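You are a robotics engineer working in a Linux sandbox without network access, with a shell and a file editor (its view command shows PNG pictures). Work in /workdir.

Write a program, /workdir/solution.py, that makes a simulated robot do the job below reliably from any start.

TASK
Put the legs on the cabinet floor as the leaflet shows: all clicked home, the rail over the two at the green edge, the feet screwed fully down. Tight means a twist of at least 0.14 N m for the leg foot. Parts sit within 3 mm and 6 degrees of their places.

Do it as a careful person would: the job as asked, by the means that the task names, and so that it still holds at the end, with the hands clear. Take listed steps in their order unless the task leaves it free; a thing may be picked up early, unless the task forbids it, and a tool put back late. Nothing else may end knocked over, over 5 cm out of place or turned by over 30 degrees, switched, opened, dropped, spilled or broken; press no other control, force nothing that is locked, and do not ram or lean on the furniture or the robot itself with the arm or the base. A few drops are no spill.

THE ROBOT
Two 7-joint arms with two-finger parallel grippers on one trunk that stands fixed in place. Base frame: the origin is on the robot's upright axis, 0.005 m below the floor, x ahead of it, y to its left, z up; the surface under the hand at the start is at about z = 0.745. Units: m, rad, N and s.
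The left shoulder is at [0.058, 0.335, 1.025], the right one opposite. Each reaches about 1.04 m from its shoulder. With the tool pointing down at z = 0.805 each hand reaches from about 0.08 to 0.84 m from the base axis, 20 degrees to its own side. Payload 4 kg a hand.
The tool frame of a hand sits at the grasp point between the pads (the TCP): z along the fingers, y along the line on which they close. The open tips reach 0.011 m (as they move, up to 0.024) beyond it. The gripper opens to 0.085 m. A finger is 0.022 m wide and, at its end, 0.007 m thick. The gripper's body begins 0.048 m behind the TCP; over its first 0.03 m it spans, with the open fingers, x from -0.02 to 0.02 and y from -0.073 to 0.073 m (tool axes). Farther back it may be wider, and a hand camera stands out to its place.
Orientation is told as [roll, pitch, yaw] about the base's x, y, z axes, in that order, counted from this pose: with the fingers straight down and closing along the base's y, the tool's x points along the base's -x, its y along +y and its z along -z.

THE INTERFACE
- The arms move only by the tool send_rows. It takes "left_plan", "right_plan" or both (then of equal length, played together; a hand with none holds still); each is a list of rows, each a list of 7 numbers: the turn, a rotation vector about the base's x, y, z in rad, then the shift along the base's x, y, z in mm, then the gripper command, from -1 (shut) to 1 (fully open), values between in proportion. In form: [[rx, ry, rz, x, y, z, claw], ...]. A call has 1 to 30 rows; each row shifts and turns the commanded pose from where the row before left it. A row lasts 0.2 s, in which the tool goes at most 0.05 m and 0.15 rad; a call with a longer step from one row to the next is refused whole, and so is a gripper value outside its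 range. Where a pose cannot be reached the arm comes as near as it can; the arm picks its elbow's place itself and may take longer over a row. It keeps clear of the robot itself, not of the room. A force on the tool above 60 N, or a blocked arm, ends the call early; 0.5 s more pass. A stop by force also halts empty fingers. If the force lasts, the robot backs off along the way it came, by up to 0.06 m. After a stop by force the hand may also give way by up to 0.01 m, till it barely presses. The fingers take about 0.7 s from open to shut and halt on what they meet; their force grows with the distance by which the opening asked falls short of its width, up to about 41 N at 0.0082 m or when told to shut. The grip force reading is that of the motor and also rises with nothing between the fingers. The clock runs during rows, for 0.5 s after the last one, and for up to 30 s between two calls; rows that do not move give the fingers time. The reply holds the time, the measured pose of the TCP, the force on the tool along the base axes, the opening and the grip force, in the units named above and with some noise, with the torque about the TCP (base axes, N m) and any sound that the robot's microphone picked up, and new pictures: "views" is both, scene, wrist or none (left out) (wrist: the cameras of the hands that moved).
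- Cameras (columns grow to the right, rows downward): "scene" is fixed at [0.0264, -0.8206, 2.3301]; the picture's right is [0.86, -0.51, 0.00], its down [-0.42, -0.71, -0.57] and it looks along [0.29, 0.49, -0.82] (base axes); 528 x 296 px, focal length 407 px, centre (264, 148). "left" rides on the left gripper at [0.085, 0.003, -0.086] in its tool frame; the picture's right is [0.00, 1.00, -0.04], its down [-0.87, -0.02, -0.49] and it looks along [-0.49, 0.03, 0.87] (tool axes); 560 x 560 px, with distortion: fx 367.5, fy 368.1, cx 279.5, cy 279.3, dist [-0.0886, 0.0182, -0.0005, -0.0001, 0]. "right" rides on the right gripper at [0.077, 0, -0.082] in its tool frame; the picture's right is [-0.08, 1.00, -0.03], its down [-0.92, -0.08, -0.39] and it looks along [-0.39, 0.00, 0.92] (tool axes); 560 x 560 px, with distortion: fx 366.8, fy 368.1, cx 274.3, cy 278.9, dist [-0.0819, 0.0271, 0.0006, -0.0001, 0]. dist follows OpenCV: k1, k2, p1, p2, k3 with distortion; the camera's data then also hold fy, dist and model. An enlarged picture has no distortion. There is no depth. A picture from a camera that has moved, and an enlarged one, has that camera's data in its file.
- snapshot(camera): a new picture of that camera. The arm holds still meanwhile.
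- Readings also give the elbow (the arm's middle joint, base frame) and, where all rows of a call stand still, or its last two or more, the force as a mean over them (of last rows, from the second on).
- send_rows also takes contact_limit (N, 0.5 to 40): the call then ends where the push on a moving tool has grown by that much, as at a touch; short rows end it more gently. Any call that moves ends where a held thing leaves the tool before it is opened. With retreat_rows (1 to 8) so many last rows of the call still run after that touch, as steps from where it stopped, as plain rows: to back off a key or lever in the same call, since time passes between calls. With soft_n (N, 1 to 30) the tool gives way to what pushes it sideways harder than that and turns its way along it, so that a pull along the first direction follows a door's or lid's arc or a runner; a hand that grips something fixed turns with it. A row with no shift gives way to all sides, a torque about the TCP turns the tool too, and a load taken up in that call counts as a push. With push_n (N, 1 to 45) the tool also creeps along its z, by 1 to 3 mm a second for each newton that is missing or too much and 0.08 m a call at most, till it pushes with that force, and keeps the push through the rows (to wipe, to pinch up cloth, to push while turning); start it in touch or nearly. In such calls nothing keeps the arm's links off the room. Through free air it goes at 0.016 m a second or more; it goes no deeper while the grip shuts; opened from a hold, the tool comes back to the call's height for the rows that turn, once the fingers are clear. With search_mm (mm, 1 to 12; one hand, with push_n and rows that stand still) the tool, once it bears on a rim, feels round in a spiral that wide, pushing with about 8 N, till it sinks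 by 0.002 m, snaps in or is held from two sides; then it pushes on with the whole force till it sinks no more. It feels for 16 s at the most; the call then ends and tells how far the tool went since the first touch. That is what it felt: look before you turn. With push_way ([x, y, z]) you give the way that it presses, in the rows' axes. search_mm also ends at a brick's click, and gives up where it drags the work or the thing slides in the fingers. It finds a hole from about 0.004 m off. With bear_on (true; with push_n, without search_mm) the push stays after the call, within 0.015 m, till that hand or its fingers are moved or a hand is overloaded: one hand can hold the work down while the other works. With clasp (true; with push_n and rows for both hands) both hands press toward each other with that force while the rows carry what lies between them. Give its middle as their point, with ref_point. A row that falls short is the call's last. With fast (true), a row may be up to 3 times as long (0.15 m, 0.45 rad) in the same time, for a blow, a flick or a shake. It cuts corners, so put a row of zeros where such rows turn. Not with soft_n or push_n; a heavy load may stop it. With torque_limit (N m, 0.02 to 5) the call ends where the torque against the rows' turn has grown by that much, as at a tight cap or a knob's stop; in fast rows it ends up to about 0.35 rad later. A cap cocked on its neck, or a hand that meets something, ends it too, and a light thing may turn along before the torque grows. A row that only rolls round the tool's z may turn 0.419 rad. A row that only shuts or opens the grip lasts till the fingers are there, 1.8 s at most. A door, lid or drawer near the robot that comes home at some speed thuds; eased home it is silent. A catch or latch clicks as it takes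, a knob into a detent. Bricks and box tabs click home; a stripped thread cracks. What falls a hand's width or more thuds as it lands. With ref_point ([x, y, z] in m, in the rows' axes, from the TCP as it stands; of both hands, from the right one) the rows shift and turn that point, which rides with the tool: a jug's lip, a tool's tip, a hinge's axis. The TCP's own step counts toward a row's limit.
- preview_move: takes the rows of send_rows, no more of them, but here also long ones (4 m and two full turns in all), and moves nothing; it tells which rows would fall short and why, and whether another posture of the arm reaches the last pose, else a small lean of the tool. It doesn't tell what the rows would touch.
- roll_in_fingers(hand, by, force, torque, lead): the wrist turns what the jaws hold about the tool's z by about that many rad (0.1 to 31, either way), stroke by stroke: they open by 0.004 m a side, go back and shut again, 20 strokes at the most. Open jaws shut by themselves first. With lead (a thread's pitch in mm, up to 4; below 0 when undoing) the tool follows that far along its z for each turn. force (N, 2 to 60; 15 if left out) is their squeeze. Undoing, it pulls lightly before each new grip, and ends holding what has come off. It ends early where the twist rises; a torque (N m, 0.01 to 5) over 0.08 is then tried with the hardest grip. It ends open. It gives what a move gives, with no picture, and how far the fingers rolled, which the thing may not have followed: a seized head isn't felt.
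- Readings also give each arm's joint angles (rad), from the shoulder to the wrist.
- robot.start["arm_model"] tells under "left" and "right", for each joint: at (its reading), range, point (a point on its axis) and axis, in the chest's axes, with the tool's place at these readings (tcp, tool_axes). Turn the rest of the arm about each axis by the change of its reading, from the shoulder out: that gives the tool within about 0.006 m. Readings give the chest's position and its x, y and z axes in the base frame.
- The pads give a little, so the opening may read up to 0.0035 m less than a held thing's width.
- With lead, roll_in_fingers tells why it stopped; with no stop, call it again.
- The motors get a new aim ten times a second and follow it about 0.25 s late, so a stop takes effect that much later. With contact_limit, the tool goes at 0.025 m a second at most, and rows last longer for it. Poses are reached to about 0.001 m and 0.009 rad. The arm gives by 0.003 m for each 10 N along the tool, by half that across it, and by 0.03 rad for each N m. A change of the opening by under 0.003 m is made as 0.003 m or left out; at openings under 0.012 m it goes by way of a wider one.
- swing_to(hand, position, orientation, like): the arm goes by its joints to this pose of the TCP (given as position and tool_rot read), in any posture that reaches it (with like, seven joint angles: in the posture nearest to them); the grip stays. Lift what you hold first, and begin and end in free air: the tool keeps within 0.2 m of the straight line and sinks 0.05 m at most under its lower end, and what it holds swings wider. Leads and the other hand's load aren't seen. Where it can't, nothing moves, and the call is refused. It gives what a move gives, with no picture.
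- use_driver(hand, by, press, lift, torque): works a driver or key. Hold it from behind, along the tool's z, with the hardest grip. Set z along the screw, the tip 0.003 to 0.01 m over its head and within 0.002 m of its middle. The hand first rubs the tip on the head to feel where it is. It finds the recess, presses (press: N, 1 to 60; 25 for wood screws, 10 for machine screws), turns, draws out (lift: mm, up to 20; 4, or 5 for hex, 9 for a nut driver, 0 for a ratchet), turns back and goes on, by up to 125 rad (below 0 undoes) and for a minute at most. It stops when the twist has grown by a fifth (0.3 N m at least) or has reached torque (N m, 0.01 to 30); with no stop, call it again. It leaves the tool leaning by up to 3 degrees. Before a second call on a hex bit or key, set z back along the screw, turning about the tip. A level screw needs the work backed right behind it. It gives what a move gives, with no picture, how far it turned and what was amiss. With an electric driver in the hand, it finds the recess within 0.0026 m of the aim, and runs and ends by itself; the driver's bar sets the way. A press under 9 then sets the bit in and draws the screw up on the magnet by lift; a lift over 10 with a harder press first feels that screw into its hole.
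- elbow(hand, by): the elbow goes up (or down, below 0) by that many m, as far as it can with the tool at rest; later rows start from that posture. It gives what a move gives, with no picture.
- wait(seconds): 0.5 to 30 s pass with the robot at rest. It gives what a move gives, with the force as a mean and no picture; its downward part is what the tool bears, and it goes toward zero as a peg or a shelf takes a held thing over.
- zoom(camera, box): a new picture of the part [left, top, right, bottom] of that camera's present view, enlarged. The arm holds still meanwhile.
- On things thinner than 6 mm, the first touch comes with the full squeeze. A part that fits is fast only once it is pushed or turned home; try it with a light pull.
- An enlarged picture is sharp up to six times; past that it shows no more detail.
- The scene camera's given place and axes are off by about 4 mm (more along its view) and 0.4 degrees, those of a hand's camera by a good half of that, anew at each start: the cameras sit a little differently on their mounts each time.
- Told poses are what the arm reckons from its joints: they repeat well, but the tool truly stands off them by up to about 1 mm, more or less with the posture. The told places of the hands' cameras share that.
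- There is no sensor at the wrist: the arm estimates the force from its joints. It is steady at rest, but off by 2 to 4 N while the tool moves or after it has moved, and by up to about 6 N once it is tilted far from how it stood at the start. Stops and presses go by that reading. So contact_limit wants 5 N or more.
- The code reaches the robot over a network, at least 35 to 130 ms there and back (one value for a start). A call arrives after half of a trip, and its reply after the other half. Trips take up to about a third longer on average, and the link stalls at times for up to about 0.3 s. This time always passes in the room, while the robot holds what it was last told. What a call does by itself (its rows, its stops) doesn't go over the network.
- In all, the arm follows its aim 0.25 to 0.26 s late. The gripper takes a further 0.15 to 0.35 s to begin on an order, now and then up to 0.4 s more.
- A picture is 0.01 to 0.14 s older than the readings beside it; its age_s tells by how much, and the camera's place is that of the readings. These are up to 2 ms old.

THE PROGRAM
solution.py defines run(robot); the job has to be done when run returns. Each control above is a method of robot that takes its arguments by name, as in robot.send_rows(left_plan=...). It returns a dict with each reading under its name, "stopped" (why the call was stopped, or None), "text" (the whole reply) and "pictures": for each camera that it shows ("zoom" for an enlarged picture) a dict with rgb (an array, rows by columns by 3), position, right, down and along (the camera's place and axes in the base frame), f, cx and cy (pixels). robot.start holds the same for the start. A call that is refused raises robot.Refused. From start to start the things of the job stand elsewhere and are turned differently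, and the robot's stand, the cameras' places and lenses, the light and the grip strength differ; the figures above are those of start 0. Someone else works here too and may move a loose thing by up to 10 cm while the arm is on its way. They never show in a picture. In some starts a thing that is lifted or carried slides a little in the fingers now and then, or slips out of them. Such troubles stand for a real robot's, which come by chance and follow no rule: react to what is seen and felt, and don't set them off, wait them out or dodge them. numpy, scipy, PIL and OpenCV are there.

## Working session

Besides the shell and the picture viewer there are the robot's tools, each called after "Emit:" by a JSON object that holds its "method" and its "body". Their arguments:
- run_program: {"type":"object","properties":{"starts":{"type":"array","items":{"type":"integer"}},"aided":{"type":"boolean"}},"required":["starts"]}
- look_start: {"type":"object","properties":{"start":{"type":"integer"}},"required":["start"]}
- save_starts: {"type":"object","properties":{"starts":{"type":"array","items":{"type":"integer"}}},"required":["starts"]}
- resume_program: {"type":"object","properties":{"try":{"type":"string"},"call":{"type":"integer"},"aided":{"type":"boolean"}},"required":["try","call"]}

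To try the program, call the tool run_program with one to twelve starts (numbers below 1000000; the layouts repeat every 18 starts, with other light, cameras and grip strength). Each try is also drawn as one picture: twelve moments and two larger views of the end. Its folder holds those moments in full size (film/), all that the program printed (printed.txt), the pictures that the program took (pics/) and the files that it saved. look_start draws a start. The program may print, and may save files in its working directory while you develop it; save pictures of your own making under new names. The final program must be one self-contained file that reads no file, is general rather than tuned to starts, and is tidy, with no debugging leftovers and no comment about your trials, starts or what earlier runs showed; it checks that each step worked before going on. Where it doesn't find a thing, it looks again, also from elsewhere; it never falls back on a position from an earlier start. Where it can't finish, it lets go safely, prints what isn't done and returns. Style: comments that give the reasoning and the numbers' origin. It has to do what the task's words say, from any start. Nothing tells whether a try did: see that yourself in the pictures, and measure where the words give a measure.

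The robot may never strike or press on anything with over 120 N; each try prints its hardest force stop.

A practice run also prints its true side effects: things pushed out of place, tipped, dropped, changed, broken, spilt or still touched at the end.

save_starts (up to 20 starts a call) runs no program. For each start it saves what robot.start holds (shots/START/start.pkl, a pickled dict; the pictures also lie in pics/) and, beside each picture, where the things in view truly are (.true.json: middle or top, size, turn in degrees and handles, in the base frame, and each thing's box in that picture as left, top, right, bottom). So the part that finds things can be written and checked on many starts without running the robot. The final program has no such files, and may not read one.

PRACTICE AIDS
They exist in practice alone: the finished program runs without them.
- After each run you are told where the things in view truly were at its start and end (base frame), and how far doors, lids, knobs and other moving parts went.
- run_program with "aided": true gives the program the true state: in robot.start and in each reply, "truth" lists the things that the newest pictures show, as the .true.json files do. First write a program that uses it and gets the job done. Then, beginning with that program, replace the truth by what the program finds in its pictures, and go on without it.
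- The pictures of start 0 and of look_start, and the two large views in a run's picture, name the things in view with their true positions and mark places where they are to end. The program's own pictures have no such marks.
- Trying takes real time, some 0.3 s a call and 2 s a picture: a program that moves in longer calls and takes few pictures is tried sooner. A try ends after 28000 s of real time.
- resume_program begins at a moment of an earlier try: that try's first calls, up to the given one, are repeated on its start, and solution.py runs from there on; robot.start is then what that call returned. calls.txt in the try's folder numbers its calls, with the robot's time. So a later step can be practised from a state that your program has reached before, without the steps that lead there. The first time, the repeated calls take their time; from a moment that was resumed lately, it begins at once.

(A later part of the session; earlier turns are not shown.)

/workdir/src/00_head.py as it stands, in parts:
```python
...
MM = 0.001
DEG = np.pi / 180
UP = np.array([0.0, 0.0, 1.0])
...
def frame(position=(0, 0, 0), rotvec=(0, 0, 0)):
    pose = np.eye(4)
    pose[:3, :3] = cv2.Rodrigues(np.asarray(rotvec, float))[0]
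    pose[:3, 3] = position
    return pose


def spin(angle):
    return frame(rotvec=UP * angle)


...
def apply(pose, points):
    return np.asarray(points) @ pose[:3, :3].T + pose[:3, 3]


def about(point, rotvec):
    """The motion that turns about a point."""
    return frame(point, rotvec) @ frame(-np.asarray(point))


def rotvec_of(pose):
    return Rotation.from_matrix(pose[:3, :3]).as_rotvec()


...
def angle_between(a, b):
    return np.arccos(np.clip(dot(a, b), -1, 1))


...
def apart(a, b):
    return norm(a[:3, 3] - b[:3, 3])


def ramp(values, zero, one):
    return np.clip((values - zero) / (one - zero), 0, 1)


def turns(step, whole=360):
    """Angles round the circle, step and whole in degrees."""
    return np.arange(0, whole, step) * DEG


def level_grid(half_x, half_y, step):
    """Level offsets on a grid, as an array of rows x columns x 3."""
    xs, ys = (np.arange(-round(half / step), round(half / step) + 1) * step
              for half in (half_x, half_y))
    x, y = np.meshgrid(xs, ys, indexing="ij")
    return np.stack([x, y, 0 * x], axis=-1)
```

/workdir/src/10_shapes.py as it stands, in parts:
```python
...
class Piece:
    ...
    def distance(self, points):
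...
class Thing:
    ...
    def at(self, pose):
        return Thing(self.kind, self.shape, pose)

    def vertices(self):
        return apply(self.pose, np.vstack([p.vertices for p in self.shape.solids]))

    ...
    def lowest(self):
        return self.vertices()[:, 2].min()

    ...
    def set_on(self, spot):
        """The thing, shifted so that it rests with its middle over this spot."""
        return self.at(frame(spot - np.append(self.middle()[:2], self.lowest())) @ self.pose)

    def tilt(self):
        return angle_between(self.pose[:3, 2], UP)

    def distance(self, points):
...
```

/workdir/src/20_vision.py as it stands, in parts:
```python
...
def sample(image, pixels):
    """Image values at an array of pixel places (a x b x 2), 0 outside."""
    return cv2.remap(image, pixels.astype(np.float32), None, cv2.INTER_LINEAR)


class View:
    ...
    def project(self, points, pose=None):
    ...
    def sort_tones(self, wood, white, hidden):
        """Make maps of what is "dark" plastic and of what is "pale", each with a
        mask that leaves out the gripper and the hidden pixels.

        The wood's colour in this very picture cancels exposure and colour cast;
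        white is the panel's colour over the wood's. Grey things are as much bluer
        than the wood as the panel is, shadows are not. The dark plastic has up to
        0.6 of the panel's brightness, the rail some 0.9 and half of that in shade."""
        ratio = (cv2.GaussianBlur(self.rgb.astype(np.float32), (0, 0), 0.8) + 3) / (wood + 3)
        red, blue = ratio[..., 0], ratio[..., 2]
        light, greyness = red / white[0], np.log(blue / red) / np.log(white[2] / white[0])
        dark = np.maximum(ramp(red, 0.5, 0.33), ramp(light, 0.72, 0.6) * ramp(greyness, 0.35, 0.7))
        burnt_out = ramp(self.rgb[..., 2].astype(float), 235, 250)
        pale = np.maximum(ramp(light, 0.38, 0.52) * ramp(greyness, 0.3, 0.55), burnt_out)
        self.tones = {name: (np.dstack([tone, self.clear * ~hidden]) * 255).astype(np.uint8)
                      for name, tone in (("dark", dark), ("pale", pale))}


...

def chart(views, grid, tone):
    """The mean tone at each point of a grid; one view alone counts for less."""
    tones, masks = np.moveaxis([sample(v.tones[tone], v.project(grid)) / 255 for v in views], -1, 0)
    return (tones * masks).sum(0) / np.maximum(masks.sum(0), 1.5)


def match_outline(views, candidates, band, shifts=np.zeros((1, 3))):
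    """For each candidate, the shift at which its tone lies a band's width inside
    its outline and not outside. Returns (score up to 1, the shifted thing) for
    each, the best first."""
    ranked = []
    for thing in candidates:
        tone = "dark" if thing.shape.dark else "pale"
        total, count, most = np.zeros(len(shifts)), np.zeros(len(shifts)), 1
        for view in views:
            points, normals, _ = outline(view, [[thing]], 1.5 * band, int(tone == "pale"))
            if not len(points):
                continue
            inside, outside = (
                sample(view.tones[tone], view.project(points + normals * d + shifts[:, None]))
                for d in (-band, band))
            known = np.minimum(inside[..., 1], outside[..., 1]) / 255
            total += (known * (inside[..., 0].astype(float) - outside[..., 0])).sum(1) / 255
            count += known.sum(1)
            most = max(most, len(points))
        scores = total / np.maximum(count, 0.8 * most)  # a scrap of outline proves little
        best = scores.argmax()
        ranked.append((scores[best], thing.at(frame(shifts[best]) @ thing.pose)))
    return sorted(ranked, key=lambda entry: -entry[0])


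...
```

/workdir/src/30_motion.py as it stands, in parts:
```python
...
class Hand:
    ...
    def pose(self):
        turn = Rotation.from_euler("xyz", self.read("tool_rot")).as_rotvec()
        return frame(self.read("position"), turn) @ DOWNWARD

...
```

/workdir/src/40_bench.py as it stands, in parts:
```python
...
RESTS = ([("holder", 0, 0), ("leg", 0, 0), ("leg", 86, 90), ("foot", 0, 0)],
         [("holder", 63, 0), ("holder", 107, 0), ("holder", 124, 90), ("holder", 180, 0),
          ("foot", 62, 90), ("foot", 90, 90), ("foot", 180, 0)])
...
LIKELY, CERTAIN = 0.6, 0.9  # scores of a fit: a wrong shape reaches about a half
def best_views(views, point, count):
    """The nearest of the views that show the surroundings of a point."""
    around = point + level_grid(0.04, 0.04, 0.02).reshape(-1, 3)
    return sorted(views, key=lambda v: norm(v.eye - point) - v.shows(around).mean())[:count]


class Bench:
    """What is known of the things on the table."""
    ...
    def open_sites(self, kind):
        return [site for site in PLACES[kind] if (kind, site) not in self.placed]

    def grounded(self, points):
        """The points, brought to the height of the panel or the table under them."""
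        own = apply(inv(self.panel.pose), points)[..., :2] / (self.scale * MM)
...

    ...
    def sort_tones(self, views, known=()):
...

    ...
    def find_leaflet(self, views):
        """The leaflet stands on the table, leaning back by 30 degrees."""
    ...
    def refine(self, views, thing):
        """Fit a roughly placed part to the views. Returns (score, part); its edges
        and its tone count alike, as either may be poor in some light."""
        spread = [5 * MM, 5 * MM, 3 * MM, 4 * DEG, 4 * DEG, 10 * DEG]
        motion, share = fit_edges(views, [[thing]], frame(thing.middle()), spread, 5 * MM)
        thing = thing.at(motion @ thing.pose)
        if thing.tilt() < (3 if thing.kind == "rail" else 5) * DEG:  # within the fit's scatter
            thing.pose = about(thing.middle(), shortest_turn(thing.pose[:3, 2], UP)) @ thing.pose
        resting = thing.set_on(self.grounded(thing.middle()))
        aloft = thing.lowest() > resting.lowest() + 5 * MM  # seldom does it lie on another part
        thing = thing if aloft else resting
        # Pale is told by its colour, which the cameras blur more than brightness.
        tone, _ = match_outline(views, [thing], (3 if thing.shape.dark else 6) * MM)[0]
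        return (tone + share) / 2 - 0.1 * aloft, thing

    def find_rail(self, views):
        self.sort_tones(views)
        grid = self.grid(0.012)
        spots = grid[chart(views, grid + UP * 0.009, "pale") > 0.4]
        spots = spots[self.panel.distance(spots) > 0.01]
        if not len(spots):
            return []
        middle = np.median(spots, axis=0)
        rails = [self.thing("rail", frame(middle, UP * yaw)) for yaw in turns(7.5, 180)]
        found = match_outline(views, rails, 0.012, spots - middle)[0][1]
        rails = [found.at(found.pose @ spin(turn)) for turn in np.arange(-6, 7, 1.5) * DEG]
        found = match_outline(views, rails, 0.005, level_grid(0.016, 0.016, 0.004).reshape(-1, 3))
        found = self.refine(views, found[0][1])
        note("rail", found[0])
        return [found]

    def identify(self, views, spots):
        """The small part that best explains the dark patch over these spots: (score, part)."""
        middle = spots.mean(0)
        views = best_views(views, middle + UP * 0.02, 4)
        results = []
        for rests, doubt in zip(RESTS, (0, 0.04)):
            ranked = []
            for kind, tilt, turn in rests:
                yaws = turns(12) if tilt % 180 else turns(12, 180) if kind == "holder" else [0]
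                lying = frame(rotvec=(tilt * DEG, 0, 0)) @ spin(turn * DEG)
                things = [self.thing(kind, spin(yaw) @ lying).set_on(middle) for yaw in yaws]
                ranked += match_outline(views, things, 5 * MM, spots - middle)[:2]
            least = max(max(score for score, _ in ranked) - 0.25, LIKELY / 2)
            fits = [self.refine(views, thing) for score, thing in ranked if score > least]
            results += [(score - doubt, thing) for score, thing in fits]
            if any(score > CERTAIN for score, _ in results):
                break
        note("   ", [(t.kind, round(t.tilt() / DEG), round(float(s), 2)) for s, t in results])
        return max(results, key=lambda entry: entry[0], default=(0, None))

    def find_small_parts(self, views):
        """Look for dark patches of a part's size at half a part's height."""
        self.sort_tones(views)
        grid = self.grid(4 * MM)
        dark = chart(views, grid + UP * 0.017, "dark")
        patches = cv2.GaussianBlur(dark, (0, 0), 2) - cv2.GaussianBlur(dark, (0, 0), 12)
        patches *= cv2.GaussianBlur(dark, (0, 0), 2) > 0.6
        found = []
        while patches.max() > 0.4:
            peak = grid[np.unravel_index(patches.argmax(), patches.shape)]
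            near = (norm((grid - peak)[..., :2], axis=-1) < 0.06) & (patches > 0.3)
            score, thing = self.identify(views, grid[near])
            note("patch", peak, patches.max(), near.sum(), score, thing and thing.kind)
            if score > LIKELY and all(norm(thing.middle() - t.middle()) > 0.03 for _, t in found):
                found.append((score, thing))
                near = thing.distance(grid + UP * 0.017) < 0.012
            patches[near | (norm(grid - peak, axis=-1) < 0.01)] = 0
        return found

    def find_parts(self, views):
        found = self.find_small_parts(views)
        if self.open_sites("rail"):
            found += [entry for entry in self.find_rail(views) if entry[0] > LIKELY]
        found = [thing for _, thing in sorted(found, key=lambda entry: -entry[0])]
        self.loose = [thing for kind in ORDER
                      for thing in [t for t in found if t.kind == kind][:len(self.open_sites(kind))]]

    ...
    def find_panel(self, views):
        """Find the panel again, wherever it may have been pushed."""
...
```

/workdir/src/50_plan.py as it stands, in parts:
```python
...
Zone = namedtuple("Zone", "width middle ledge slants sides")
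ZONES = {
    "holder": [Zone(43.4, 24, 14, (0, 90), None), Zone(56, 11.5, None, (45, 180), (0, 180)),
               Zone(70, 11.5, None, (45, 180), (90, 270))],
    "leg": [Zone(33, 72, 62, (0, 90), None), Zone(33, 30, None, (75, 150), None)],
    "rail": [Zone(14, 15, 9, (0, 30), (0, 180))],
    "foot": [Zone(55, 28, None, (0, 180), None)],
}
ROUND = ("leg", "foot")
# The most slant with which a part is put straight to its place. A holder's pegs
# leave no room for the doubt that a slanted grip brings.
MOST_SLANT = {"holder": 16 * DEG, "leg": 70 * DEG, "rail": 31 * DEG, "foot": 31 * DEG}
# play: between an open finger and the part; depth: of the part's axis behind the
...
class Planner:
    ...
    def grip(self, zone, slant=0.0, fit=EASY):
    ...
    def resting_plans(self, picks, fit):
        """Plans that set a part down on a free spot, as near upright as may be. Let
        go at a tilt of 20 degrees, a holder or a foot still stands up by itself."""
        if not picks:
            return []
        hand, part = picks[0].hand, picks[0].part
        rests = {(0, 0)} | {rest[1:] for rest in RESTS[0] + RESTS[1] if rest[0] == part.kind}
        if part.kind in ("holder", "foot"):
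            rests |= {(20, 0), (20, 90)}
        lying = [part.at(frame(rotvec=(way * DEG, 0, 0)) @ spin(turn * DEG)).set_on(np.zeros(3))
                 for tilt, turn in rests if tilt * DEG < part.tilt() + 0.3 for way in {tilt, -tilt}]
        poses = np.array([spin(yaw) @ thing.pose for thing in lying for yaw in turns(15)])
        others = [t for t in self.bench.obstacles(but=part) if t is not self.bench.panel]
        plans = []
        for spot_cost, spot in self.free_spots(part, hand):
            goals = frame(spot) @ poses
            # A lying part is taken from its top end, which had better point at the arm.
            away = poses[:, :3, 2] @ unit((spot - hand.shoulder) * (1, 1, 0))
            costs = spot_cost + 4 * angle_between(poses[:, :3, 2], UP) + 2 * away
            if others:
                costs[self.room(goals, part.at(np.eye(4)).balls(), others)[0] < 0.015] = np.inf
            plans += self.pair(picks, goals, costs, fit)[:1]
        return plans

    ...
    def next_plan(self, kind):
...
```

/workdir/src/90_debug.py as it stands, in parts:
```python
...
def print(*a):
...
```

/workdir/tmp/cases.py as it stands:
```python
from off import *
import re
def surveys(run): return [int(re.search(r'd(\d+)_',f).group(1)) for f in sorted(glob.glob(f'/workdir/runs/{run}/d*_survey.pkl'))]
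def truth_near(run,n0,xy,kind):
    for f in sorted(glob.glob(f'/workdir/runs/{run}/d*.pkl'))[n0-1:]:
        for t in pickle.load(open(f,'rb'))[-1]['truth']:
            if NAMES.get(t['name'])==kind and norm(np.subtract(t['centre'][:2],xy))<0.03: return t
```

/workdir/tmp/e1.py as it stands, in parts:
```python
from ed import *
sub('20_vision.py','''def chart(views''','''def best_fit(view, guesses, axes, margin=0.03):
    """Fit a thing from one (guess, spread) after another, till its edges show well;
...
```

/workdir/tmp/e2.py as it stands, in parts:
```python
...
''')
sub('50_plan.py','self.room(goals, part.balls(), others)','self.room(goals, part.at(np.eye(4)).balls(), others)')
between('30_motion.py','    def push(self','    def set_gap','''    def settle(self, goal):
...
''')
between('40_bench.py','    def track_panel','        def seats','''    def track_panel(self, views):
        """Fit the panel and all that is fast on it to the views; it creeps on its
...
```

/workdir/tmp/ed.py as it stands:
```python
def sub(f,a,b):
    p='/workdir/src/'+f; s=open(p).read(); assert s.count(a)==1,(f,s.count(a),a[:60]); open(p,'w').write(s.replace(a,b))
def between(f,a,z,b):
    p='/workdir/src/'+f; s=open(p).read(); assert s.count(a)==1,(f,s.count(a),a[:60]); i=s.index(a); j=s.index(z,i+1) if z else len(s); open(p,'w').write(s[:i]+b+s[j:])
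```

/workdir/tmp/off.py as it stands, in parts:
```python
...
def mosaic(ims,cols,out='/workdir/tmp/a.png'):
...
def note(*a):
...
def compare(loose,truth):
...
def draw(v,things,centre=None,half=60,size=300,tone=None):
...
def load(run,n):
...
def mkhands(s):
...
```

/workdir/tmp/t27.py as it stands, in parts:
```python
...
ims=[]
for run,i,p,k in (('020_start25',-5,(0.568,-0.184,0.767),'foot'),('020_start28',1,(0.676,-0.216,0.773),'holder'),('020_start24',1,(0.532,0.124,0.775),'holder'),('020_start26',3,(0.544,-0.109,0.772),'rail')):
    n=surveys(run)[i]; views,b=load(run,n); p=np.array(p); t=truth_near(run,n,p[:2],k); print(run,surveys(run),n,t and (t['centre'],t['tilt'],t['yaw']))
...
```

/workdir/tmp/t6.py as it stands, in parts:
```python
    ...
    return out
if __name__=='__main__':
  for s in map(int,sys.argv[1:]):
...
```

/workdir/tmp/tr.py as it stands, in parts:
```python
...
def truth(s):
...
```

View /workdir/tmp/a.png

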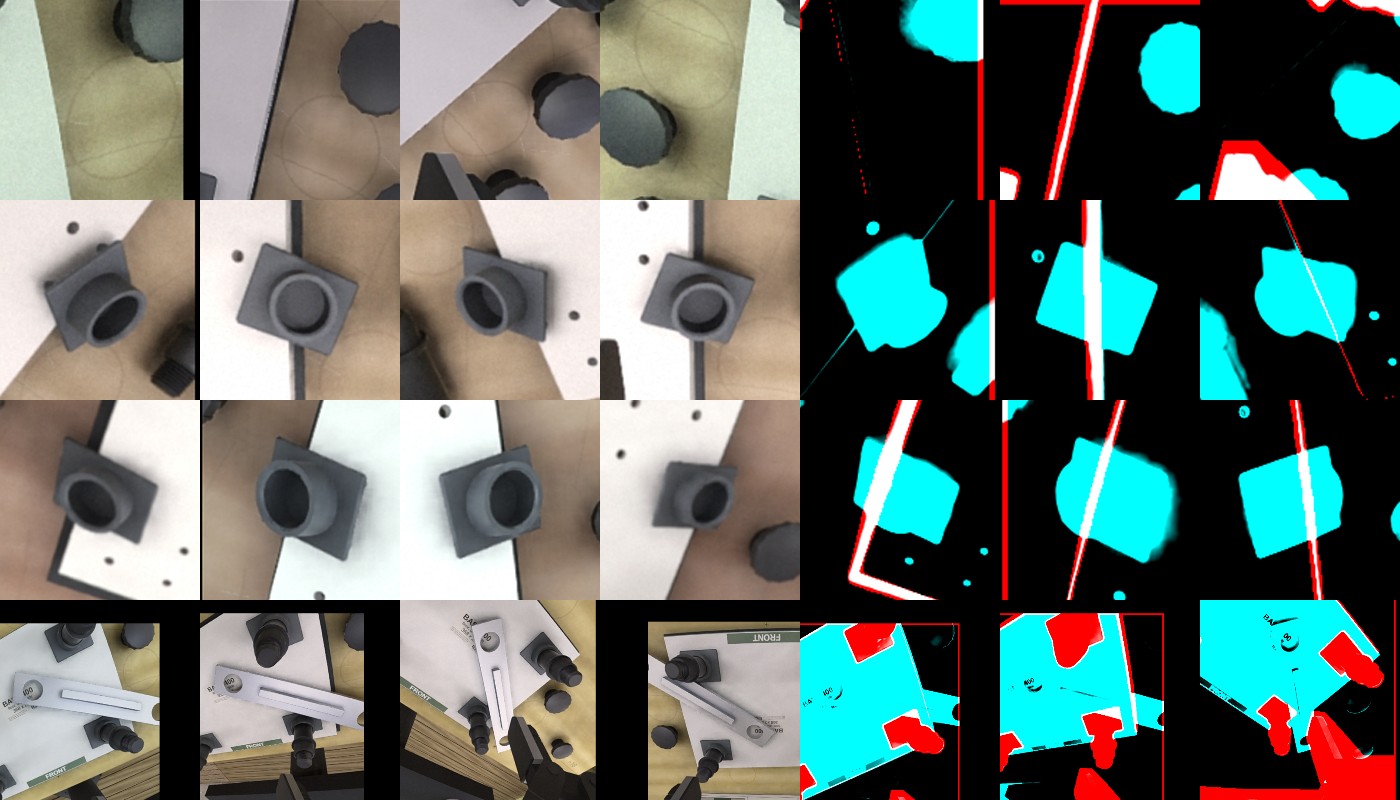

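```bash
cd /workdir/tmp && cat > e.py <<'EOF'
from ed import *
sub('00_head.py','''def level_grid(''','''def cube(reach):
    """All whole-numbered vectors up to reach along each axis."""
    return np.array(list(itertools.product(range(-reach, reach + 1), repeat=3)))


def level_grid(''')
between('40_bench.py','''        resting = thing.set_on(self.grounded(thing.middle()))''','''    def find_rail''','''        resting = thing.set_on(self.grounded(thing.middle()))
        if apart(resting.pose, thing.pose) < 4 * MM:
            thing = resting
        # Seldom does a part lie on another one, and never sunk in the table.
        aloft = min(self.panel.distance(thing.vertices()).min(), thing.lowest() - self.table)
        doubt = 0.1 * (aloft > 4 * MM) + 0.3 * (aloft < -4 * MM)
        # Pale is told by its colour, which the cameras blur more than brightness.
        tone, _ = match_outline(views, [thing], (3 if thing.shape.dark else 6) * MM)[0]
        return (tone + share) / 2 - doubt, thing

''')
between('40_bench.py','''    def identify(self''','''    def find_small_parts''','''    def identify(self, views, spots):
        """The small part that best explains the dark patch over these spots: (score, part).
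        The rarer ways to lie are tried only in doubt, and have to fit better."""
        middle = spots.mean(0)
        views = best_views(views, middle + UP * 0.02, 6)
        guesses, results = [], [(0, None)]

        def best_two(kind, tilt, turn):
            yaws = turns(12) if tilt % 180 else turns(12, 180) if kind == "holder" else [0]
            lying = frame(rotvec=(tilt * DEG, 0, 0)) @ spin(turn * DEG)
            things = [self.thing(kind, spin(yaw) @ lying).set_on(middle) for yaw in yaws]
            return match_outline(views[:4], things, 5 * MM, spots - middle)[:2]

        for rests, doubt in ((RESTS[0], 0), (RESTS[1], 0.04), (None, 0.06)):
            fresh = [guess for rest in rests or () for guess in best_two(*rest)]
            guesses = sorted(guesses + fresh, key=score_of, reverse=True)
            least = max(guesses[0][0] - 0.25, LIKELY / 2)
            things = ([thing for score, thing in fresh if score > least] if rests else
                      [tumble(views, thing) for score, thing in guesses[:8] if score > least])
            fits = [self.refine(views, thing) for thing in things]
            results += [(score - doubt, thing) for score, thing in fits]
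            if max(map(score_of, results)) > CERTAIN - doubt:
                break
        note("   ", [(t.kind, round(t.tilt() / DEG), round(float(s), 2)) for s, t in results[1:]])
        return max(results, key=score_of)

''')
sub('20_vision.py','''    return sorted(ranked, key=lambda entry: -entry[0])
''','''    return sorted(ranked, key=score_of, reverse=True)


def tumble(views, thing):
    """Turn and shift a thing by ever smaller steps to where its outline fits best."""
    for size in (1, 1, 0.5, 0.5, 0.25):
        things = [thing.at(about(thing.middle(), axis * size * 16 * DEG) @ thing.pose)
                  for axis in cube(1)]
        _, thing = match_outline(views, things, (2 + 3 * size) * MM, cube(2) * size * 4 * MM)[0]
    return thing
''')
sub('20_vision.py','''def chart(''','''def score_of(entry):
    return entry[0]


def chart(''')
sub('40_bench.py','sorted(found, key=lambda entry: -entry[0])','sorted(found, key=score_of, reverse=True)')
EOF
python3 e.py; cat > t28.py <<'EOF'
from cases import *
import off
for run,n,p,k in (('020_start25',72,(0.568,-0.184,0.767),'foot'),('020_start28',7,(0.676,-0.216,0.773),'holder'),('020_start28',32,(0.676,-0.216,0.773),'holder'),('020_start24',7,(0.532,0.124,0.775),'holder'),('020_start24',24,(0.532,0.124,0.775),'holder'),('020_start23',67,(0.477,0.499,0.763),'foot'))[int(sys.argv[1])::2]:
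    views,b=load(run,n); p=np.array(p); t=truth_near(run,n,p[:2],k); t0=time.time()
    b.find_panel(views); f=b.find_small_parts(views)
    print(run,n,t and (t['centre'],t['tilt'],t['yaw']),[(round(s,2),x.kind,x.middle(),round(x.tilt()/DEG)) for s,x in f if norm(x.middle()-p)<0.04],' '.join('%s%.0f:%.2f'%(x.kind[0],x.tilt()/DEG,s) for s,x in f),'t%.0f'%(time.time()-t0))
EOF
(timeout 570 python3 t28.py 0 > o1.txt 2>&1 & timeout 570 python3 t28.py 1 > o2.txt 2>&1; wait; cat o1.txt o2.txt | sed 's/np.float64//g; s/array//g')
```

```text
020_start25 72 ([0.568, -0.184, 0.767], 154, 150.0) [((0.89), 'foot', ([ 0.568, -0.184,  0.768]), 153)] f0:0.99 f153:0.89 f0:0.93 t47
020_start28 32 ([0.674, -0.218, 0.773], 21, -108.0) [((0.72), 'holder', ([ 0.674, -0.218,  0.773]), 21)] f0:0.95 f0:0.98 f0:0.97 l85:0.91 l87:0.95 l85:0.82 h21:0.72 l85:0.79 f0:0.77 t29
020_start24 24 ([0.532, 0.125, 0.769], 14, 98.0) [((0.8), 'holder', ([0.532, 0.125, 0.768]), 15)] f0:0.95 f0:0.95 f0:0.97 f0:0.98 l86:0.87 h15:0.80 l85:0.84 l86:0.84 l0:0.86 t40
020_start28 7 ([0.674, -0.216, 0.773], 21, -110.0) [((0.73), 'holder', ([ 0.674, -0.216,  0.774]), 22)] f0:0.96 f0:0.97 f0:0.96 l85:0.86 l87:0.95 l86:0.80 h0:0.82 h0:0.87 h22:0.73 h0:0.89 f0:0.78 l85:0.78 t33
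020_start24 7 ([0.531, 0.125, 0.769], 14, 98.0) [((0.81), 'holder', ([0.532, 0.125, 0.769]), 15)] f0:0.95 f0:0.93 f0:0.96 f0:0.97 h0:0.95 h0:0.86 l85:0.87 h15:0.81 l86:0.82 l85:0.84 h0:0.82 l0:0.86 t39
020_start23 67 ([0.477, 0.499, 0.763], 180, 136.0) [((0.95), 'foot', ([0.477, 0.498, 0.764]), 179)] f179:0.95 f0:0.98 f0:0.98 f0:0.92 t33
```

```bash
cd /workdir/tmp && sed -i 's/best_views(views, middle + UP \* 0.02, 6)/best_views(views, middle + UP * 0.02, 4)/; s/match_outline(views\[:4\], things/match_outline(views, things/' ../src/40_bench.py; sed -i 's/    b.find_panel(views); f=/    b.find_panel(views); t0=time.time(); f=/' t28.py
(timeout 570 python3 t28.py 0 > o1.txt 2>&1 & timeout 570 python3 t28.py 1 > o2.txt 2>&1; wait; cat o1.txt o2.txt | sed 's/np.float64//g; s/array//g')
cat > t29.py <<'EOF'
from cases import *
def edges_rail(self,views):
    step=2*MM
    grid=self.panel.pose[:3,3]+level_grid(0.4,0.4,step)+UP*0.012
    pics=[(sample(v.rgb,v.project(grid)).mean(2),sample(v.tones['pale'][...,1],v.project(grid))/255) for v in views]
    top=np.float32(sum(np.log(a+10)*m for a,m in pics)/np.maximum(sum(m for a,m in pics),1e-3))
    G=[]
    for ax in (0,1):
        G.append(np.float32(sum(np.sqrt(np.abs(np.gradient(np.log(a+10),axis=ax)))*cv2.erode(m,np.ones((3,3))) for a,m in pics)/np.maximum(sum(m for a,m in pics),1)))
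    return top,G
views,b=load('020_start26',61); b.find_panel(views); b.sort_tones(views)
top,G=edges_rail(b,best_views(views,b.panel.middle(),8))
n=lambda a:cv2.cvtColor(cv2.normalize(a,None,0,255,cv2.NORM_MINMAX).astype(np.uint8),cv2.COLOR_GRAY2BGR)
mosaic([n(np.clip(top,4,6)),n(np.clip(G[0]+G[1],0,1))],2)
EOF
python3 t29.py
```

```text
020_start25 72 ([0.568, -0.184, 0.767], 154, 150.0) [((0.88), 'foot', ([ 0.568, -0.185,  0.768]), 153)] f0:1.00 f153:0.88 f0:0.95 t32
020_start28 32 ([0.674, -0.218, 0.773], 21, -108.0) [((0.76), 'holder', ([ 0.674, -0.218,  0.773]), 21)] f0:0.95 f0:0.97 f0:0.97 l84:0.96 l87:0.97 l86:0.82 h21:0.76 l86:0.86 f6:0.81 t19
020_start24 24 ([0.532, 0.125, 0.769], 14, 98.0) [((0.78), 'holder', ([0.532, 0.126, 0.768]), 15)] f0:0.95 f0:0.96 f0:0.97 f0:0.98 l86:0.87 h15:0.78 l85:0.85 l84:0.86 l0:0.85 t34
020_start28 7 ([0.674, -0.216, 0.773], 21, -110.0) [((0.76), 'holder', ([ 0.674, -0.216,  0.773]), 21)] f0:0.98 f0:0.96 f0:0.96 l85:0.91 l87:0.96 l86:0.80 h0:0.86 h0:0.90 h21:0.76 h0:0.88 f0:0.83 l85:0.83 t26
020_start24 7 ([0.531, 0.125, 0.769], 14, 98.0) [((0.79), 'holder', ([0.532, 0.125, 0.769]), 16)] f0:0.95 f0:0.94 f0:0.96 f0:0.98 h0:0.95 h0:0.87 l86:0.86 h16:0.79 l85:0.86 l85:0.88 h0:0.91 l0:0.85 t25
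020_start23 67 ([0.477, 0.499, 0.763], 180, 136.0) [((0.96), 'foot', ([0.477, 0.498, 0.763]), 180)] f180:0.96 f0:0.99 f0:0.98 f0:0.92 t25
```

View /workdir/tmp/a.png

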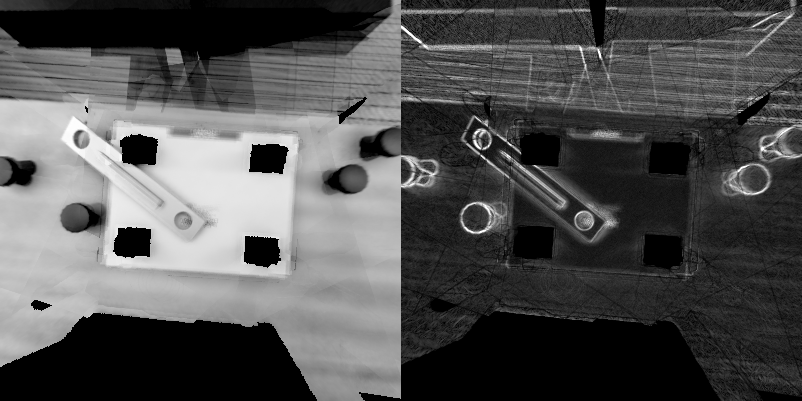

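```bash
cd /workdir/tmp && cat > e.py <<'EOF'
from ed import *
sub('20_vision.py','''Make maps of what is "dark" plastic and of what is "pale", each with a
        mask that leaves out the gripper and the hidden pixels.''','''Make maps of what is "dark" plastic, of what is "pale" and of "edges", each
        with a mask that leaves out the gripper and the hidden pixels.''')
sub('20_vision.py','''        self.tones = {name: (np.dstack([tone, self.clear * ~hidden]) * 255).astype(np.uint8)
                      for name, tone in (("dark", dark), ("pale", pale))}''','''        edges = np.sqrt(ramp(np.hypot(*np.gradient(np.log(ratio.mean(2)))), 0, 0.06))
        self.tones = {name: (np.dstack([tone, self.clear * ~hidden]) * 255).astype(np.uint8)
                      for name, tone in (("dark", dark), ("pale", pale), ("edges", edges))}''')
sub('40_bench.py','''        # Pale is told by its colour, which the cameras blur more than brightness.
        tone, _ = match_outline(views, [thing], (3 if thing.shape.dark else 6) * MM)[0]
''','''        tone = match_outline(views, [thing], 3 * MM)[0][0] if thing.shape.dark else share
''')
between('40_bench.py','''    def find_rail(self''','''    def identify''','''    def find_rail(self, views):
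        """The rail is told by its edges, since it may have fallen on the panel, which
        is as pale, or on the legs. Returns (score, rail)."""
        step, fits = 3 * MM, []
        for height in (0, 0.02, 0.05, 0.08, 0.11):
            grid = self.grid(step) + UP * height
            edges, matches = np.float32(chart(views, grid + UP * 9 * MM, "edges")), []
            for yaw in turns(2, 180):
                lines = [np.int32(apply(spin(yaw), face.vertices)[:, 1::-1] / step + 70.5)
                         for face in self.shapes["rail"].faces]
                drawn = cv2.polylines(np.zeros((141, 141), np.float32), lines, True, 1)
                stencil = cv2.GaussianBlur(drawn, (0, 0), 1) - cv2.GaussianBlur(drawn, (0, 0), 3)
                match = cv2.filter2D(edges, -1, stencil)
                matches.append((match.max(), frame(grid.reshape(-1, 3)[match.argmax()], UP * yaw)))
            _, pose = max(matches, key=score_of)
            for tilt in sorted(level_grid(8, 6, 6).reshape(-1, 3) * DEG, key=norm):
                rail = self.thing("rail", pose @ frame(rotvec=tilt))
                fits.append(self.refine(best_views(views, rail.middle(), 6), rail))
                note("rail", fits[-1][0], max(matches, key=score_of)[0], np.median([m[0] for m in matches]))
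                if fits[-1][0] > CERTAIN - 0.1:
                    return fits[-1]
        return max(fits, key=score_of)

''')
between('40_bench.py','''    def find_parts(self''','''        self.loose = [thing for kind''','''    def find_parts(self, views):
        self.sort_tones(views)
        found = self.find_small_parts(views) + [self.find_rail(views) for _ in self.open_sites("rail")]
        found = [thing for score, thing in sorted(found, key=score_of, reverse=True) if score > LIKELY]
''')
sub('40_bench.py','''part's height."""
        self.sort_tones(views)
''','''part's height."""
''')
EOF
python3 e.py; cat > t30.py <<'EOF'
from cases import *
import os,off
from tr import truth
runs=[(os.path.basename(r),1) for r in sorted(glob.glob('/workdir/runs/01[78]_start*')+glob.glob('/workdir/runs/012_start*')+glob.glob('/workdir/runs/020_start*'))]+[('020_start26',n) for n in (61,63,65)]+[('018_start15',45)]
for run,n in runs[int(sys.argv[1])::2]:
    s=int(run[9:]); views,b=load(run,n)
    if n>1: b.find_panel(views); b.placed=set(b.fast)
    b.find_leaflet(views); b.sort_tones(views); L=[]; off.note=lambda *a:L.append(a)
    t=time.time(); x,r=b.find_rail(views)
    print(s,'%.2f'%x,len(L),'%.0f/%.0f'%L[-1][2:],compare([r],[t for t in truth(s) if 'rail' in t['name']]) if n==1 else (r.middle(),round(r.tilt()/DEG)),'t%.0f'%(time.time()-t),end='; ',flush=True)
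EOF
(timeout 570 python3 t30.py 0 > o1.txt 2>&1 & timeout 570 python3 t30.py 1 > o2.txt 2>&1; wait; cat o1.txt o2.txt | sed 's/np.float64//g; s/array//g')
```

```text
0 0.26 45 16/7 MISSING rail [0.587, -0.36, 0.755] EXTRA rail [ 0.935 -0.039  0.772] t6; 2 0.16 45 15/6 MISSING rail [0.54, -0.532, 0.759] EXTRA rail [ 0.558 -0.509  0.763] t5; 13 0.27 45 19/8 MISSING rail [0.467, -0.62, 0.759] EXTRA rail [ 0.914 -0.834  0.867] t5; 5 0.22 45 16/7 MISSING rail [0.672, -0.428, 0.756] EXTRA rail [0.834 0.087 0.772] t7; 7 0.12 45 19/7 MISSING rail [0.535, -0.467, 0.749] EXTRA rail [0.512 0.688 0.861] t4; 10 0.27 45 15/8 MISSING rail [0.657, -0.533, 0.756] EXTRA rail [ 0.661 -0.503  0.76 ] t6; 12 0.00 45 16/7 MISSING rail [0.697, -0.424, 0.741] EXTRA rail [ 1.064 -0.342  0.757] t4; 15 0.17 45 15/8 MISSING rail [0.538, -0.492, 0.746] EXTRA rail [1.038 0.183 0.854] t5; 17 0.17 45 18/8 MISSING rail [0.61, -0.53, 0.748] EXTRA rail [ 0.378 -0.569  0.829] t5; 19 0.10 45 15/7 MISSING rail [0.564, -0.431, 0.749] EXTRA rail [ 0.563 -0.401  0.749] t4; 21 0.26 45 17/8 MISSING rail [0.587, -0.459, 0.757] EXTRA rail [ 0.416 -0.465  0.803] t5; 22 0.40 45 18/8 MISSING rail [0.518, -0.616, 0.752] EXTRA rail [ 0.959 -0.823  0.829] t4; 24 0.13 45 14/8 MISSING rail [0.702, -0.458, 0.749] EXTRA rail [0.794 0.046 0.771] t7; 26 0.29 45 13/7 MISSING rail [0.67, -0.478, 0.749] EXTRA rail [ 0.819 -0.191  0.749] t4; 28 0.17 45 15/8 MISSING rail [0.657, -0.533, 0.756] EXTRA rail [ 0.854 -0.621  0.781] t6; 26 0.23 45 13/7 (([ 0.343, -0.468,  0.749]), 0) t4; 26 0.06 45 16/8 (([0.828, 0.63 , 0.765]), 9) t6; 1 0.14 45 17/9 MISSING rail [0.564, -0.431, 0.749] EXTRA rail [ 0.364 -0.548  0.804] t6; 3 0.39 45 14/8 MISSING rail [0.587, -0.459, 0.757] EXTRA rail [1.036 0.709 0.785] t6; 4 0.15 45 16/8 MISSING rail [0.518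, -0.616, 0.752] EXTRA rail [ 0.552 -0.298  0.759] t4; 6 0.22 45 15/8 MISSING rail [0.702, -0.458, 0.749] EXTRA rail [ 0.858 -0.187  0.856] t6; 8 0.03 45 16/8 MISSING rail [0.67, -0.478, 0.749] EXTRA rail [ 1.054 -0.421  0.766] t5; 11 0.22 45 17/8 MISSING rail [0.579, -0.359, 0.751] EXTRA rail [ 0.871 -0.11   0.832] t6; 14 0.17 45 17/8 MISSING rail [0.644, -0.518, 0.759] EXTRA rail [ 0.646 -0.543  0.762] t5; 16 0.18 45 16/8 MISSING rail [0.603, -0.463, 0.757] EXTRA rail [ 0.966 -0.171  0.868] t5; 18 0.71 45 17/7 MISSING rail [0.587, -0.36, 0.755] EXTRA rail [ 0.345 -0.551  0.774] t6; 20 0.27 45 16/9 MISSING rail [0.54, -0.532, 0.759] EXTRA rail [ 0.829 -0.172  0.774] t7; 9 0.23 45 15/8 MISSING rail [0.515, -0.351, 0.749] EXTRA rail [0.85  0.038 0.766] t6; 23 0.09 45 18/9 MISSING rail [0.672, -0.428, 0.756] EXTRA rail [ 1.009 -0.2    0.867] t4; 25 0.14 45 17/7 MISSING rail [0.535, -0.467, 0.749] EXTRA rail [ 0.536 -0.44   0.75 ] t4; 27 0.10 45 17/8 MISSING rail [0.515, -0.351, 0.749] EXTRA rail [ 0.543 -0.593  0.83 ] t5; 29 0.11 45 14/8 MISSING rail [0.579, -0.359, 0.751] EXTRA rail [1.077 0.602 0.797] t5; 26 0.02 45 13/7 (([1.032, 0.254, 0.855]), 7) t5; 15 0.04 45 16/7 (([1.101, 0.28 , 0.762]), 6) t6; 
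```

```bash
cd /workdir/tmp && cat > e.py <<'EOF'
from ed import *
between('40_bench.py','''            for yaw in turns(2, 180):
                lines''','''            _, pose = max(matches''','''            for yaw in turns(2, 180):
                match = cv2.filter2D(edges, -1, stencil(self.thing("rail", spin(yaw)), step))
                pose = self.area @ spin(yaw)
                pose[:3, 3] = grid.reshape(-1, 3)[match.argmax()]
                matches.append((match.max(), pose))
''')
sub('20_vision.py','''def match_outline(''','''def stencil(thing, step):
    """A filter for a chart of edges: it answers to lines where the thing's faces have them."""
    half = int(norm(thing.vertices(), axis=1).max() / step) + 10
    lines = [cv2.convexHull(np.int32(apply(thing.pose, face.vertices)[:, 1::-1] / step + half + 0.5))
             for face in thing.shape.faces]
    drawn = cv2.polylines(np.zeros((2 * half + 1,) * 2, np.float32), lines, True, 1)
    return cv2.GaussianBlur(drawn, (0, 0), 1) - cv2.GaussianBlur(drawn, (0, 0), 3)


def match_outline(''')
EOF
python3 e.py
(timeout 570 python3 t30.py 0 > o1.txt 2>&1 & timeout 570 python3 t30.py 1 > o2.txt 2>&1; wait; cat o1.txt o2.txt | sed -E 's/np.float64//g; s/array//g; s/MISSING rail [^]]*\] //g')
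```

```text
0 0.99 1 39/7 r(0,0,0|0) t1; 2 0.94 1 38/8 r(0,-1,0|0) t1; 13 1.00 1 41/7 r(1,0,0|0) t1; 5 0.93 1 43/8 r(-1,-1,0|0) t1; 7 0.98 1 40/8 r(0,0,1|0) t1; 10 0.98 1 48/8 r(-1,-1,1|0) t1; 12 1.00 1 38/8 r(0,0,0|0) t1; 15 0.66 45 16/6 EXTRA rail [ 0.371 -0.521  0.862] t8; 17 1.00 1 41/8 r(0,1,0|0) t1; 19 0.96 1 46/8 r(-1,0,0|0) t1; 21 0.95 1 43/7 r(0,0,0|0) t1; 22 0.66 45 15/6 EXTRA rail [ 0.282 -0.716  0.859] t8; 24 0.56 45 14/6 EXTRA rail [ 0.863 -0.659  0.827] t7; 26 0.95 1 35/8 r(0,1,0|0) t1; 28 0.92 1 45/7 r(-1,0,1|-1) t1; 26 0.81 28 14/6 (([ 1.042, -0.472,  0.827]), 3) t5; 26 0.60 45 15/6 (([0.719, 0.647, 0.795]), 4) t8; 1 0.98 1 40/8 r(0,1,0|0) t1; 3 0.96 1 45/7 r(0,0,0|0) t1; 4 0.67 45 16/7 EXTRA rail [ 0.306 -0.57   0.768] t6; 6 0.55 45 14/6 EXTRA rail [0.768 0.59  0.829] t8; 8 0.94 1 36/7 r(-1,0,0|0) t1; 11 1.00 1 36/9 r(-1,0,1|0) t1; 14 0.98 1 38/7 r(-1,0,0|0) t1; 16 0.99 1 46/8 r(0,-1,0|0) t1; 18 1.00 1 41/7 r(-1,0,0|0) t1; 20 1.00 1 39/8 r(0,-1,0|0) t1; 9 1.00 1 42/7 r(1,0,0|0) t1; 23 0.99 1 43/8 r(-1,-1,1|0) t1; 25 0.99 1 44/8 r(0,1,1|0) t1; 27 0.92 1 38/8 r(-1,0,-1|0) t1; 29 1.00 1 35/8 r(1,1,1|0) t1; 26 0.62 45 12/6 (([0.757, 0.657, 0.764]), 11) t7; 15 0.61 45 15/6 (([1.127, 0.269, 0.762]), 11) t7; 
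```

```bash
cd /workdir/tmp && cat > t31.py <<'EOF'
from cases import *
import off
ims=[]
_r=Bench.refine
for run,n in (('018_start15',1),('020_start22',1),('020_start24',1),('020_start26',61),('018_start15',45)):
    views,b=load(run,n)
    if n>1: b.find_panel(views); b.placed=set(b.fast)
    b.find_leaflet(views); b.sort_tones(views); L=[]; off.note=lambda *a:L.append(a); R=[]
    def refine(self,v,t):
        r=_r(self,v,t); R.append((t,r,v)); return r
    Bench.refine=refine
    b.find_rail(views)
    for i in (0,9,27): print(run,i,'%.0f'%L[i][2],R[i][0].middle(),'%.0f'%(rotvec_of(R[i][0].pose)[2]/DEG),np.array([r[1][0] for r in R[i:i+9]]).round(2),R[i][1][1].middle())
    ims.append(draw(R[0][2][0],[R[0][0]],half=200,size=300))
mosaic(ims,5)
EOF
python3 t31.py
```

```text
018_start15 0 32 [0.574 0.107 0.764] -10 [ 0.19  0.19  0.2  -0.14  0.15 -0.12 -0.12  0.19  0.16] [0.573 0.106 0.767]
018_start15 9 16 [ 0.711 -0.14   0.766] -100 [0.4  0.09 0.32 0.32 0.39 0.27 0.25 0.38 0.4 ] [ 0.709 -0.141  0.759]
018_start15 27 17 [ 1.032 -0.461  0.826] -94 [0.49 0.5  0.16 0.45 0.5  0.17 0.22 0.16 0.41] [ 1.035 -0.459  0.822]
020_start22 0 30 [ 0.519 -0.275  0.772] -4 [ 0.1   0.1   0.14  0.17  0.13 -0.14  0.18  0.14  0.16] [ 0.523 -0.273  0.778]
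020_start22 9 16 [ 0.294 -0.778  0.774] -94 [0.56 0.56 0.36 0.53 0.57 0.36 0.55 0.34 0.5 ] [ 0.291 -0.778  0.772]
020_start22 27 17 [0.791 0.492 0.834] -4 [0.59 0.58 0.5  0.47 0.27 0.5  0.47 0.33 0.42] [0.788 0.494 0.82 ]
020_start24 0 35 [ 0.587 -0.209  0.768] 3 [ 0.37  0.17  0.04  0.04  0.1   0.04  0.37 -0.05  0.18] [ 0.589 -0.224  0.746]
020_start24 9 17 [1.051 0.381 0.77 ] -87 [0.45 0.46 0.05 0.45 0.46 0.34 0.14 0.1  0.35] [1.052 0.382 0.77 ]
020_start24 27 17 [ 0.866 -0.656  0.83 ] 3 [0.53 0.56 0.53 0.53 0.52 0.24 0.54 0.41 0.52] [ 0.864 -0.658  0.83 ]
020_start26 0 27 [ 1.096 -0.399  0.749] -94 [ 0.75 -0.04  0.05 -0.01  0.46  0.04  0.02  0.48  0.45] [ 1.094 -0.402  0.749]
020_start26 9 23 [0.65  0.666 0.769] -4 [0.4  0.35 0.14 0.19 0.43 0.53 0.36 0.18 0.21] [0.653 0.665 0.772]
020_start26 27 14 [ 1.041 -0.471  0.829] -94 [0.81] [ 1.042 -0.472  0.827]
018_start15 0 30 [ 0.68  -0.04   0.764] -100 [ 0.39  0.38  0.43  0.37  0.38  0.3  -0.01  0.13  0.07] [ 0.678 -0.038  0.762]
018_start15 9 19 [1.123 0.266 0.766] -94 [0.6  0.59 0.26 0.46 0.61 0.09 0.37 0.35 0.27] [1.127 0.269 0.761]
018_start15 27 19 [ 1.039 -0.441  0.826] -94 [0.39 0.4  0.14 0.38 0.41 0.12 0.25 0.28 0.36] [ 1.038 -0.439  0.826]
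```

```bash
cd /workdir/tmp && cat > e.py <<'EOF'
from ed import *
between('40_bench.py','''            edges, matches = np.float32(chart''','''                pose = self.area @ spin(yaw)''','''            edges, pale = (np.float32(chart(views, grid + UP * 9 * MM, tone))
                           for tone in ("edges", "pale"))
            pale, matches = cv2.GaussianBlur(pale, (0, 0), 4) > 0.3, []
            for yaw in turns(2, 180):
                # Both long sides have to show; any straight edge would do for one.
                match = pale * np.minimum(*(
                    cv2.filter2D(edges, -1, half_stencil(self.shapes["rail"], turn, step))
                    for turn in (yaw, yaw + np.pi)))
''')
between('20_vision.py','''def stencil(''','''def match_outline(''','''def half_stencil(shape, yaw, step):
    """A filter for a chart of edges: it answers to the +y half of a shape's faces."""
    half = int(norm(shape.faces[0].half) / step) + 10
    lines = [np.int32(apply(spin(yaw), face.vertices)[:, 1::-1] / step + half + 0.5)
             for face in shape.faces]
    drawn = np.zeros((2 * half + 1, 2 * half + 1), np.float32)
    cv2.polylines(drawn, [cv2.convexHull(line) for line in lines], True, 1)
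    drawn *= level_grid(half, half, 1) @ spin(yaw)[:3, 1] > 0
    return cv2.GaussianBlur(drawn, (0, 0), 1) - cv2.GaussianBlur(drawn, (0, 0), 3)


''')
EOF
python3 e.py
(timeout 570 python3 t30.py 0 > o1.txt 2>&1 & timeout 570 python3 t30.py 1 > o2.txt 2>&1; wait; cat o1.txt o2.txt | sed -E 's/np.float64//g; s/array//g; s/MISSING rail [^]]*\] //g')
```

```text
0 0.99 1 19/2 r(0,0,0|0) t1; 2 0.94 1 17/3 r(0,-1,0|0) t2; 13 1.00 1 20/3 r(1,0,0|0) t1; 5 0.93 1 20/3 r(-1,-1,0|0) t1; 7 0.98 1 18/3 r(0,0,1|0) t1; 10 0.98 1 24/3 r(-1,-1,1|0) t1; 12 1.00 1 17/2 r(0,0,0|0) t1; 15 1.00 1 15/3 r(0,1,0|0) t1; 17 1.00 1 20/3 r(0,1,0|0) t1; 19 0.96 1 21/2 r(-1,0,0|0) t1; 21 0.95 1 20/2 r(0,0,0|0) t1; 22 0.99 1 13/2 r(0,2,2|0) t1; 24 0.96 1 15/3 r(0,0,1|-1) t1; 26 0.95 1 16/3 r(0,1,0|0) t1; 28 0.92 1 22/2 r(-1,0,1|-1) t1; 26 0.89 1 7/3 (([ 0.543, -0.109,  0.773]), 8) t1; 26 0.84 1 8/3 (([ 0.544, -0.109,  0.772]), 7) t1; 1 0.98 1 18/2 r(0,1,0|0) t1; 3 0.96 1 22/2 r(0,0,0|0) t1; 4 0.99 1 11/3 r(0,0,1|0) t1; 6 0.99 1 15/3 r(0,0,1|-1) t1; 8 0.94 1 17/2 r(-1,0,0|0) t1; 11 1.00 1 18/3 r(-1,0,1|0) t1; 14 0.98 1 19/2 r(-1,0,0|0) t1; 16 0.99 1 21/2 r(0,-1,0|0) t1; 18 1.00 1 20/2 r(-1,0,0|0) t1; 20 1.00 1 17/2 r(0,-1,0|0) t1; 9 1.00 1 19/2 r(1,0,0|0) t1; 23 0.99 1 20/3 r(-1,-1,1|0) t1; 25 0.99 1 22/3 r(0,1,1|0) t1; 27 0.92 1 16/2 r(-1,0,-1|0) t1; 29 1.00 1 17/3 r(1,1,1|0) t1; 26 0.90 1 8/3 (([ 0.544, -0.109,  0.772]), 8) t1; 15 0.51 45 3/2 (([ 0.451, -0.069,  0.761]), 10) t11; 
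```

```bash
cd /workdir/tmp && cat > e.py <<'EOF'
from ed import *
sub('40_bench.py','for height in (0, 0.02, 0.05, 0.08, 0.11):','for height in np.arange(0, 0.12, 0.012):')
sub('50_plan.py','''[Zone(55, 28, None, (0, 180), None)],''','''[Zone(55, 28, None, (0, 180), None), Zone(33, 7, None, (105, 180), None)],''')
sub('50_plan.py','''        """Plans that set a part down on a free spot, as near upright as may be. Let
        go at a tilt of 20 degrees, a holder or a foot still stands up by itself."""''','''        """Plans that set a part down on a free spot, as near upright as may be."""''')
between('50_plan.py','''        rests = {(0, 0)} |''','''        lying = [''','''        rests = {(0, 0)} | {rest[1:] for rest in RESTS[0] + RESTS[1] + TIPPING if rest[0] == part.kind}
''')
sub('50_plan.py','''ROUND = ("leg", "foot")
''','''ROUND = ("leg", "foot")
# Let go like this (compare RESTS), a part tips on toward upright by itself.
TIPPING = [("holder", 20, 0), ("holder", 20, 90), ("foot", 20, 0), ("foot", 78, 0)]
''')
EOF
python3 e.py; cat > t32.py <<'EOF'
from cases import *
import t6
def show(p):
    ln=lambda T: angle_between(T[:3,2],-UP)/DEG
    return '%s zone%d slant %.0f lean %.0f/%.0f %s T%.0f cost %.1f'%(p.hand.name,ZONES[p.part.kind].index(p.grip.zone),p.grip.slant/DEG,ln(p.start),ln(p.goal.pose@p.grip.pose),p.site or p.goal.middle(),p.goal.tilt()/DEG,p.cost)
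if __name__=='__main__':
  for run,n,k in (('020_start23',surveys('020_start23')[-1],'foot'),('020_start23',surveys('020_start23')[3],'leg'),('020_start26',61,'rail'),('020_start28',32,'holder'),('018_start15',45,'rail'),('020_start25',72,'foot'))[int(sys.argv[1])::2]:
    views,b=load(run,n); b.find_panel(views); b.placed=set(b.fast); b.find_parts(views)
    if k=='foot': b.loose=[t for t in b.loose if t.tilt()>1]
    print(run,[(t.middle(),round(t.tilt()/DEG)) for t in b.loose if t.kind==k]); pickle.dump(b,open(f'b_{run}_{k}.pkl','wb'))
    P=Planner(b,mkhands(int(run[9:])))
    for i in range(4):
        try: p=P.next_plan(k)
        except Mishap as m: print('  ',m); break
        print('  ',show(p))
        if p.site: break
        p.part.pose=p.goal.pose
EOF
(timeout 570 python3 t32.py 0 > o1.txt 2>&1 & timeout 570 python3 t32.py 1 > o2.txt 2>&1; wait; cat o1.txt o2.txt | sed -E 's/np.float64//g; s/array//g')
```

```text
020_start23 [(([0.477, 0.498, 0.763]), 180)]
   left zone1 slant -135 lean 45/45 [0.448 0.301 0.773] T90 cost 9.6
   right zone0 slant -75 lean 16/13 [ 0.504 -0.236  0.769] T62 cost 3.8
   left zone0 slant 22 lean 40/23 (125, -90) T0 cost -11.0
020_start26 [(([ 0.543, -0.109,  0.773]), 8)]
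   right zone0 slant -15 lean 17/15 (0, -90) T0 cost -11.1
018_start15 [(([ 0.484, -0.037,  0.826]), 0)]
   right zone0 slant 0 lean 0/0 (0, -90) T0 cost -11.8
020_start23 [(([0.466, 0.637, 0.766]), 86)]
   no leg can be taken
020_start28 [(([ 0.674, -0.218,  0.773]), 21)]
   right zone0 slant 0 lean 21/0 (125, 90) T0 cost -16.3
020_start25 [(([ 0.568, -0.185,  0.768]), 153)]
   right zone1 slant -135 lean 18/45 [ 0.47  -0.228  0.768] T90 cost 7.2
   left zone0 slant -75 lean 15/13 [0.494 0.311 0.763] T62 cost 3.8
   right zone0 slant 22 lean 40/23 (125, 90) T0 cost -13.6
```

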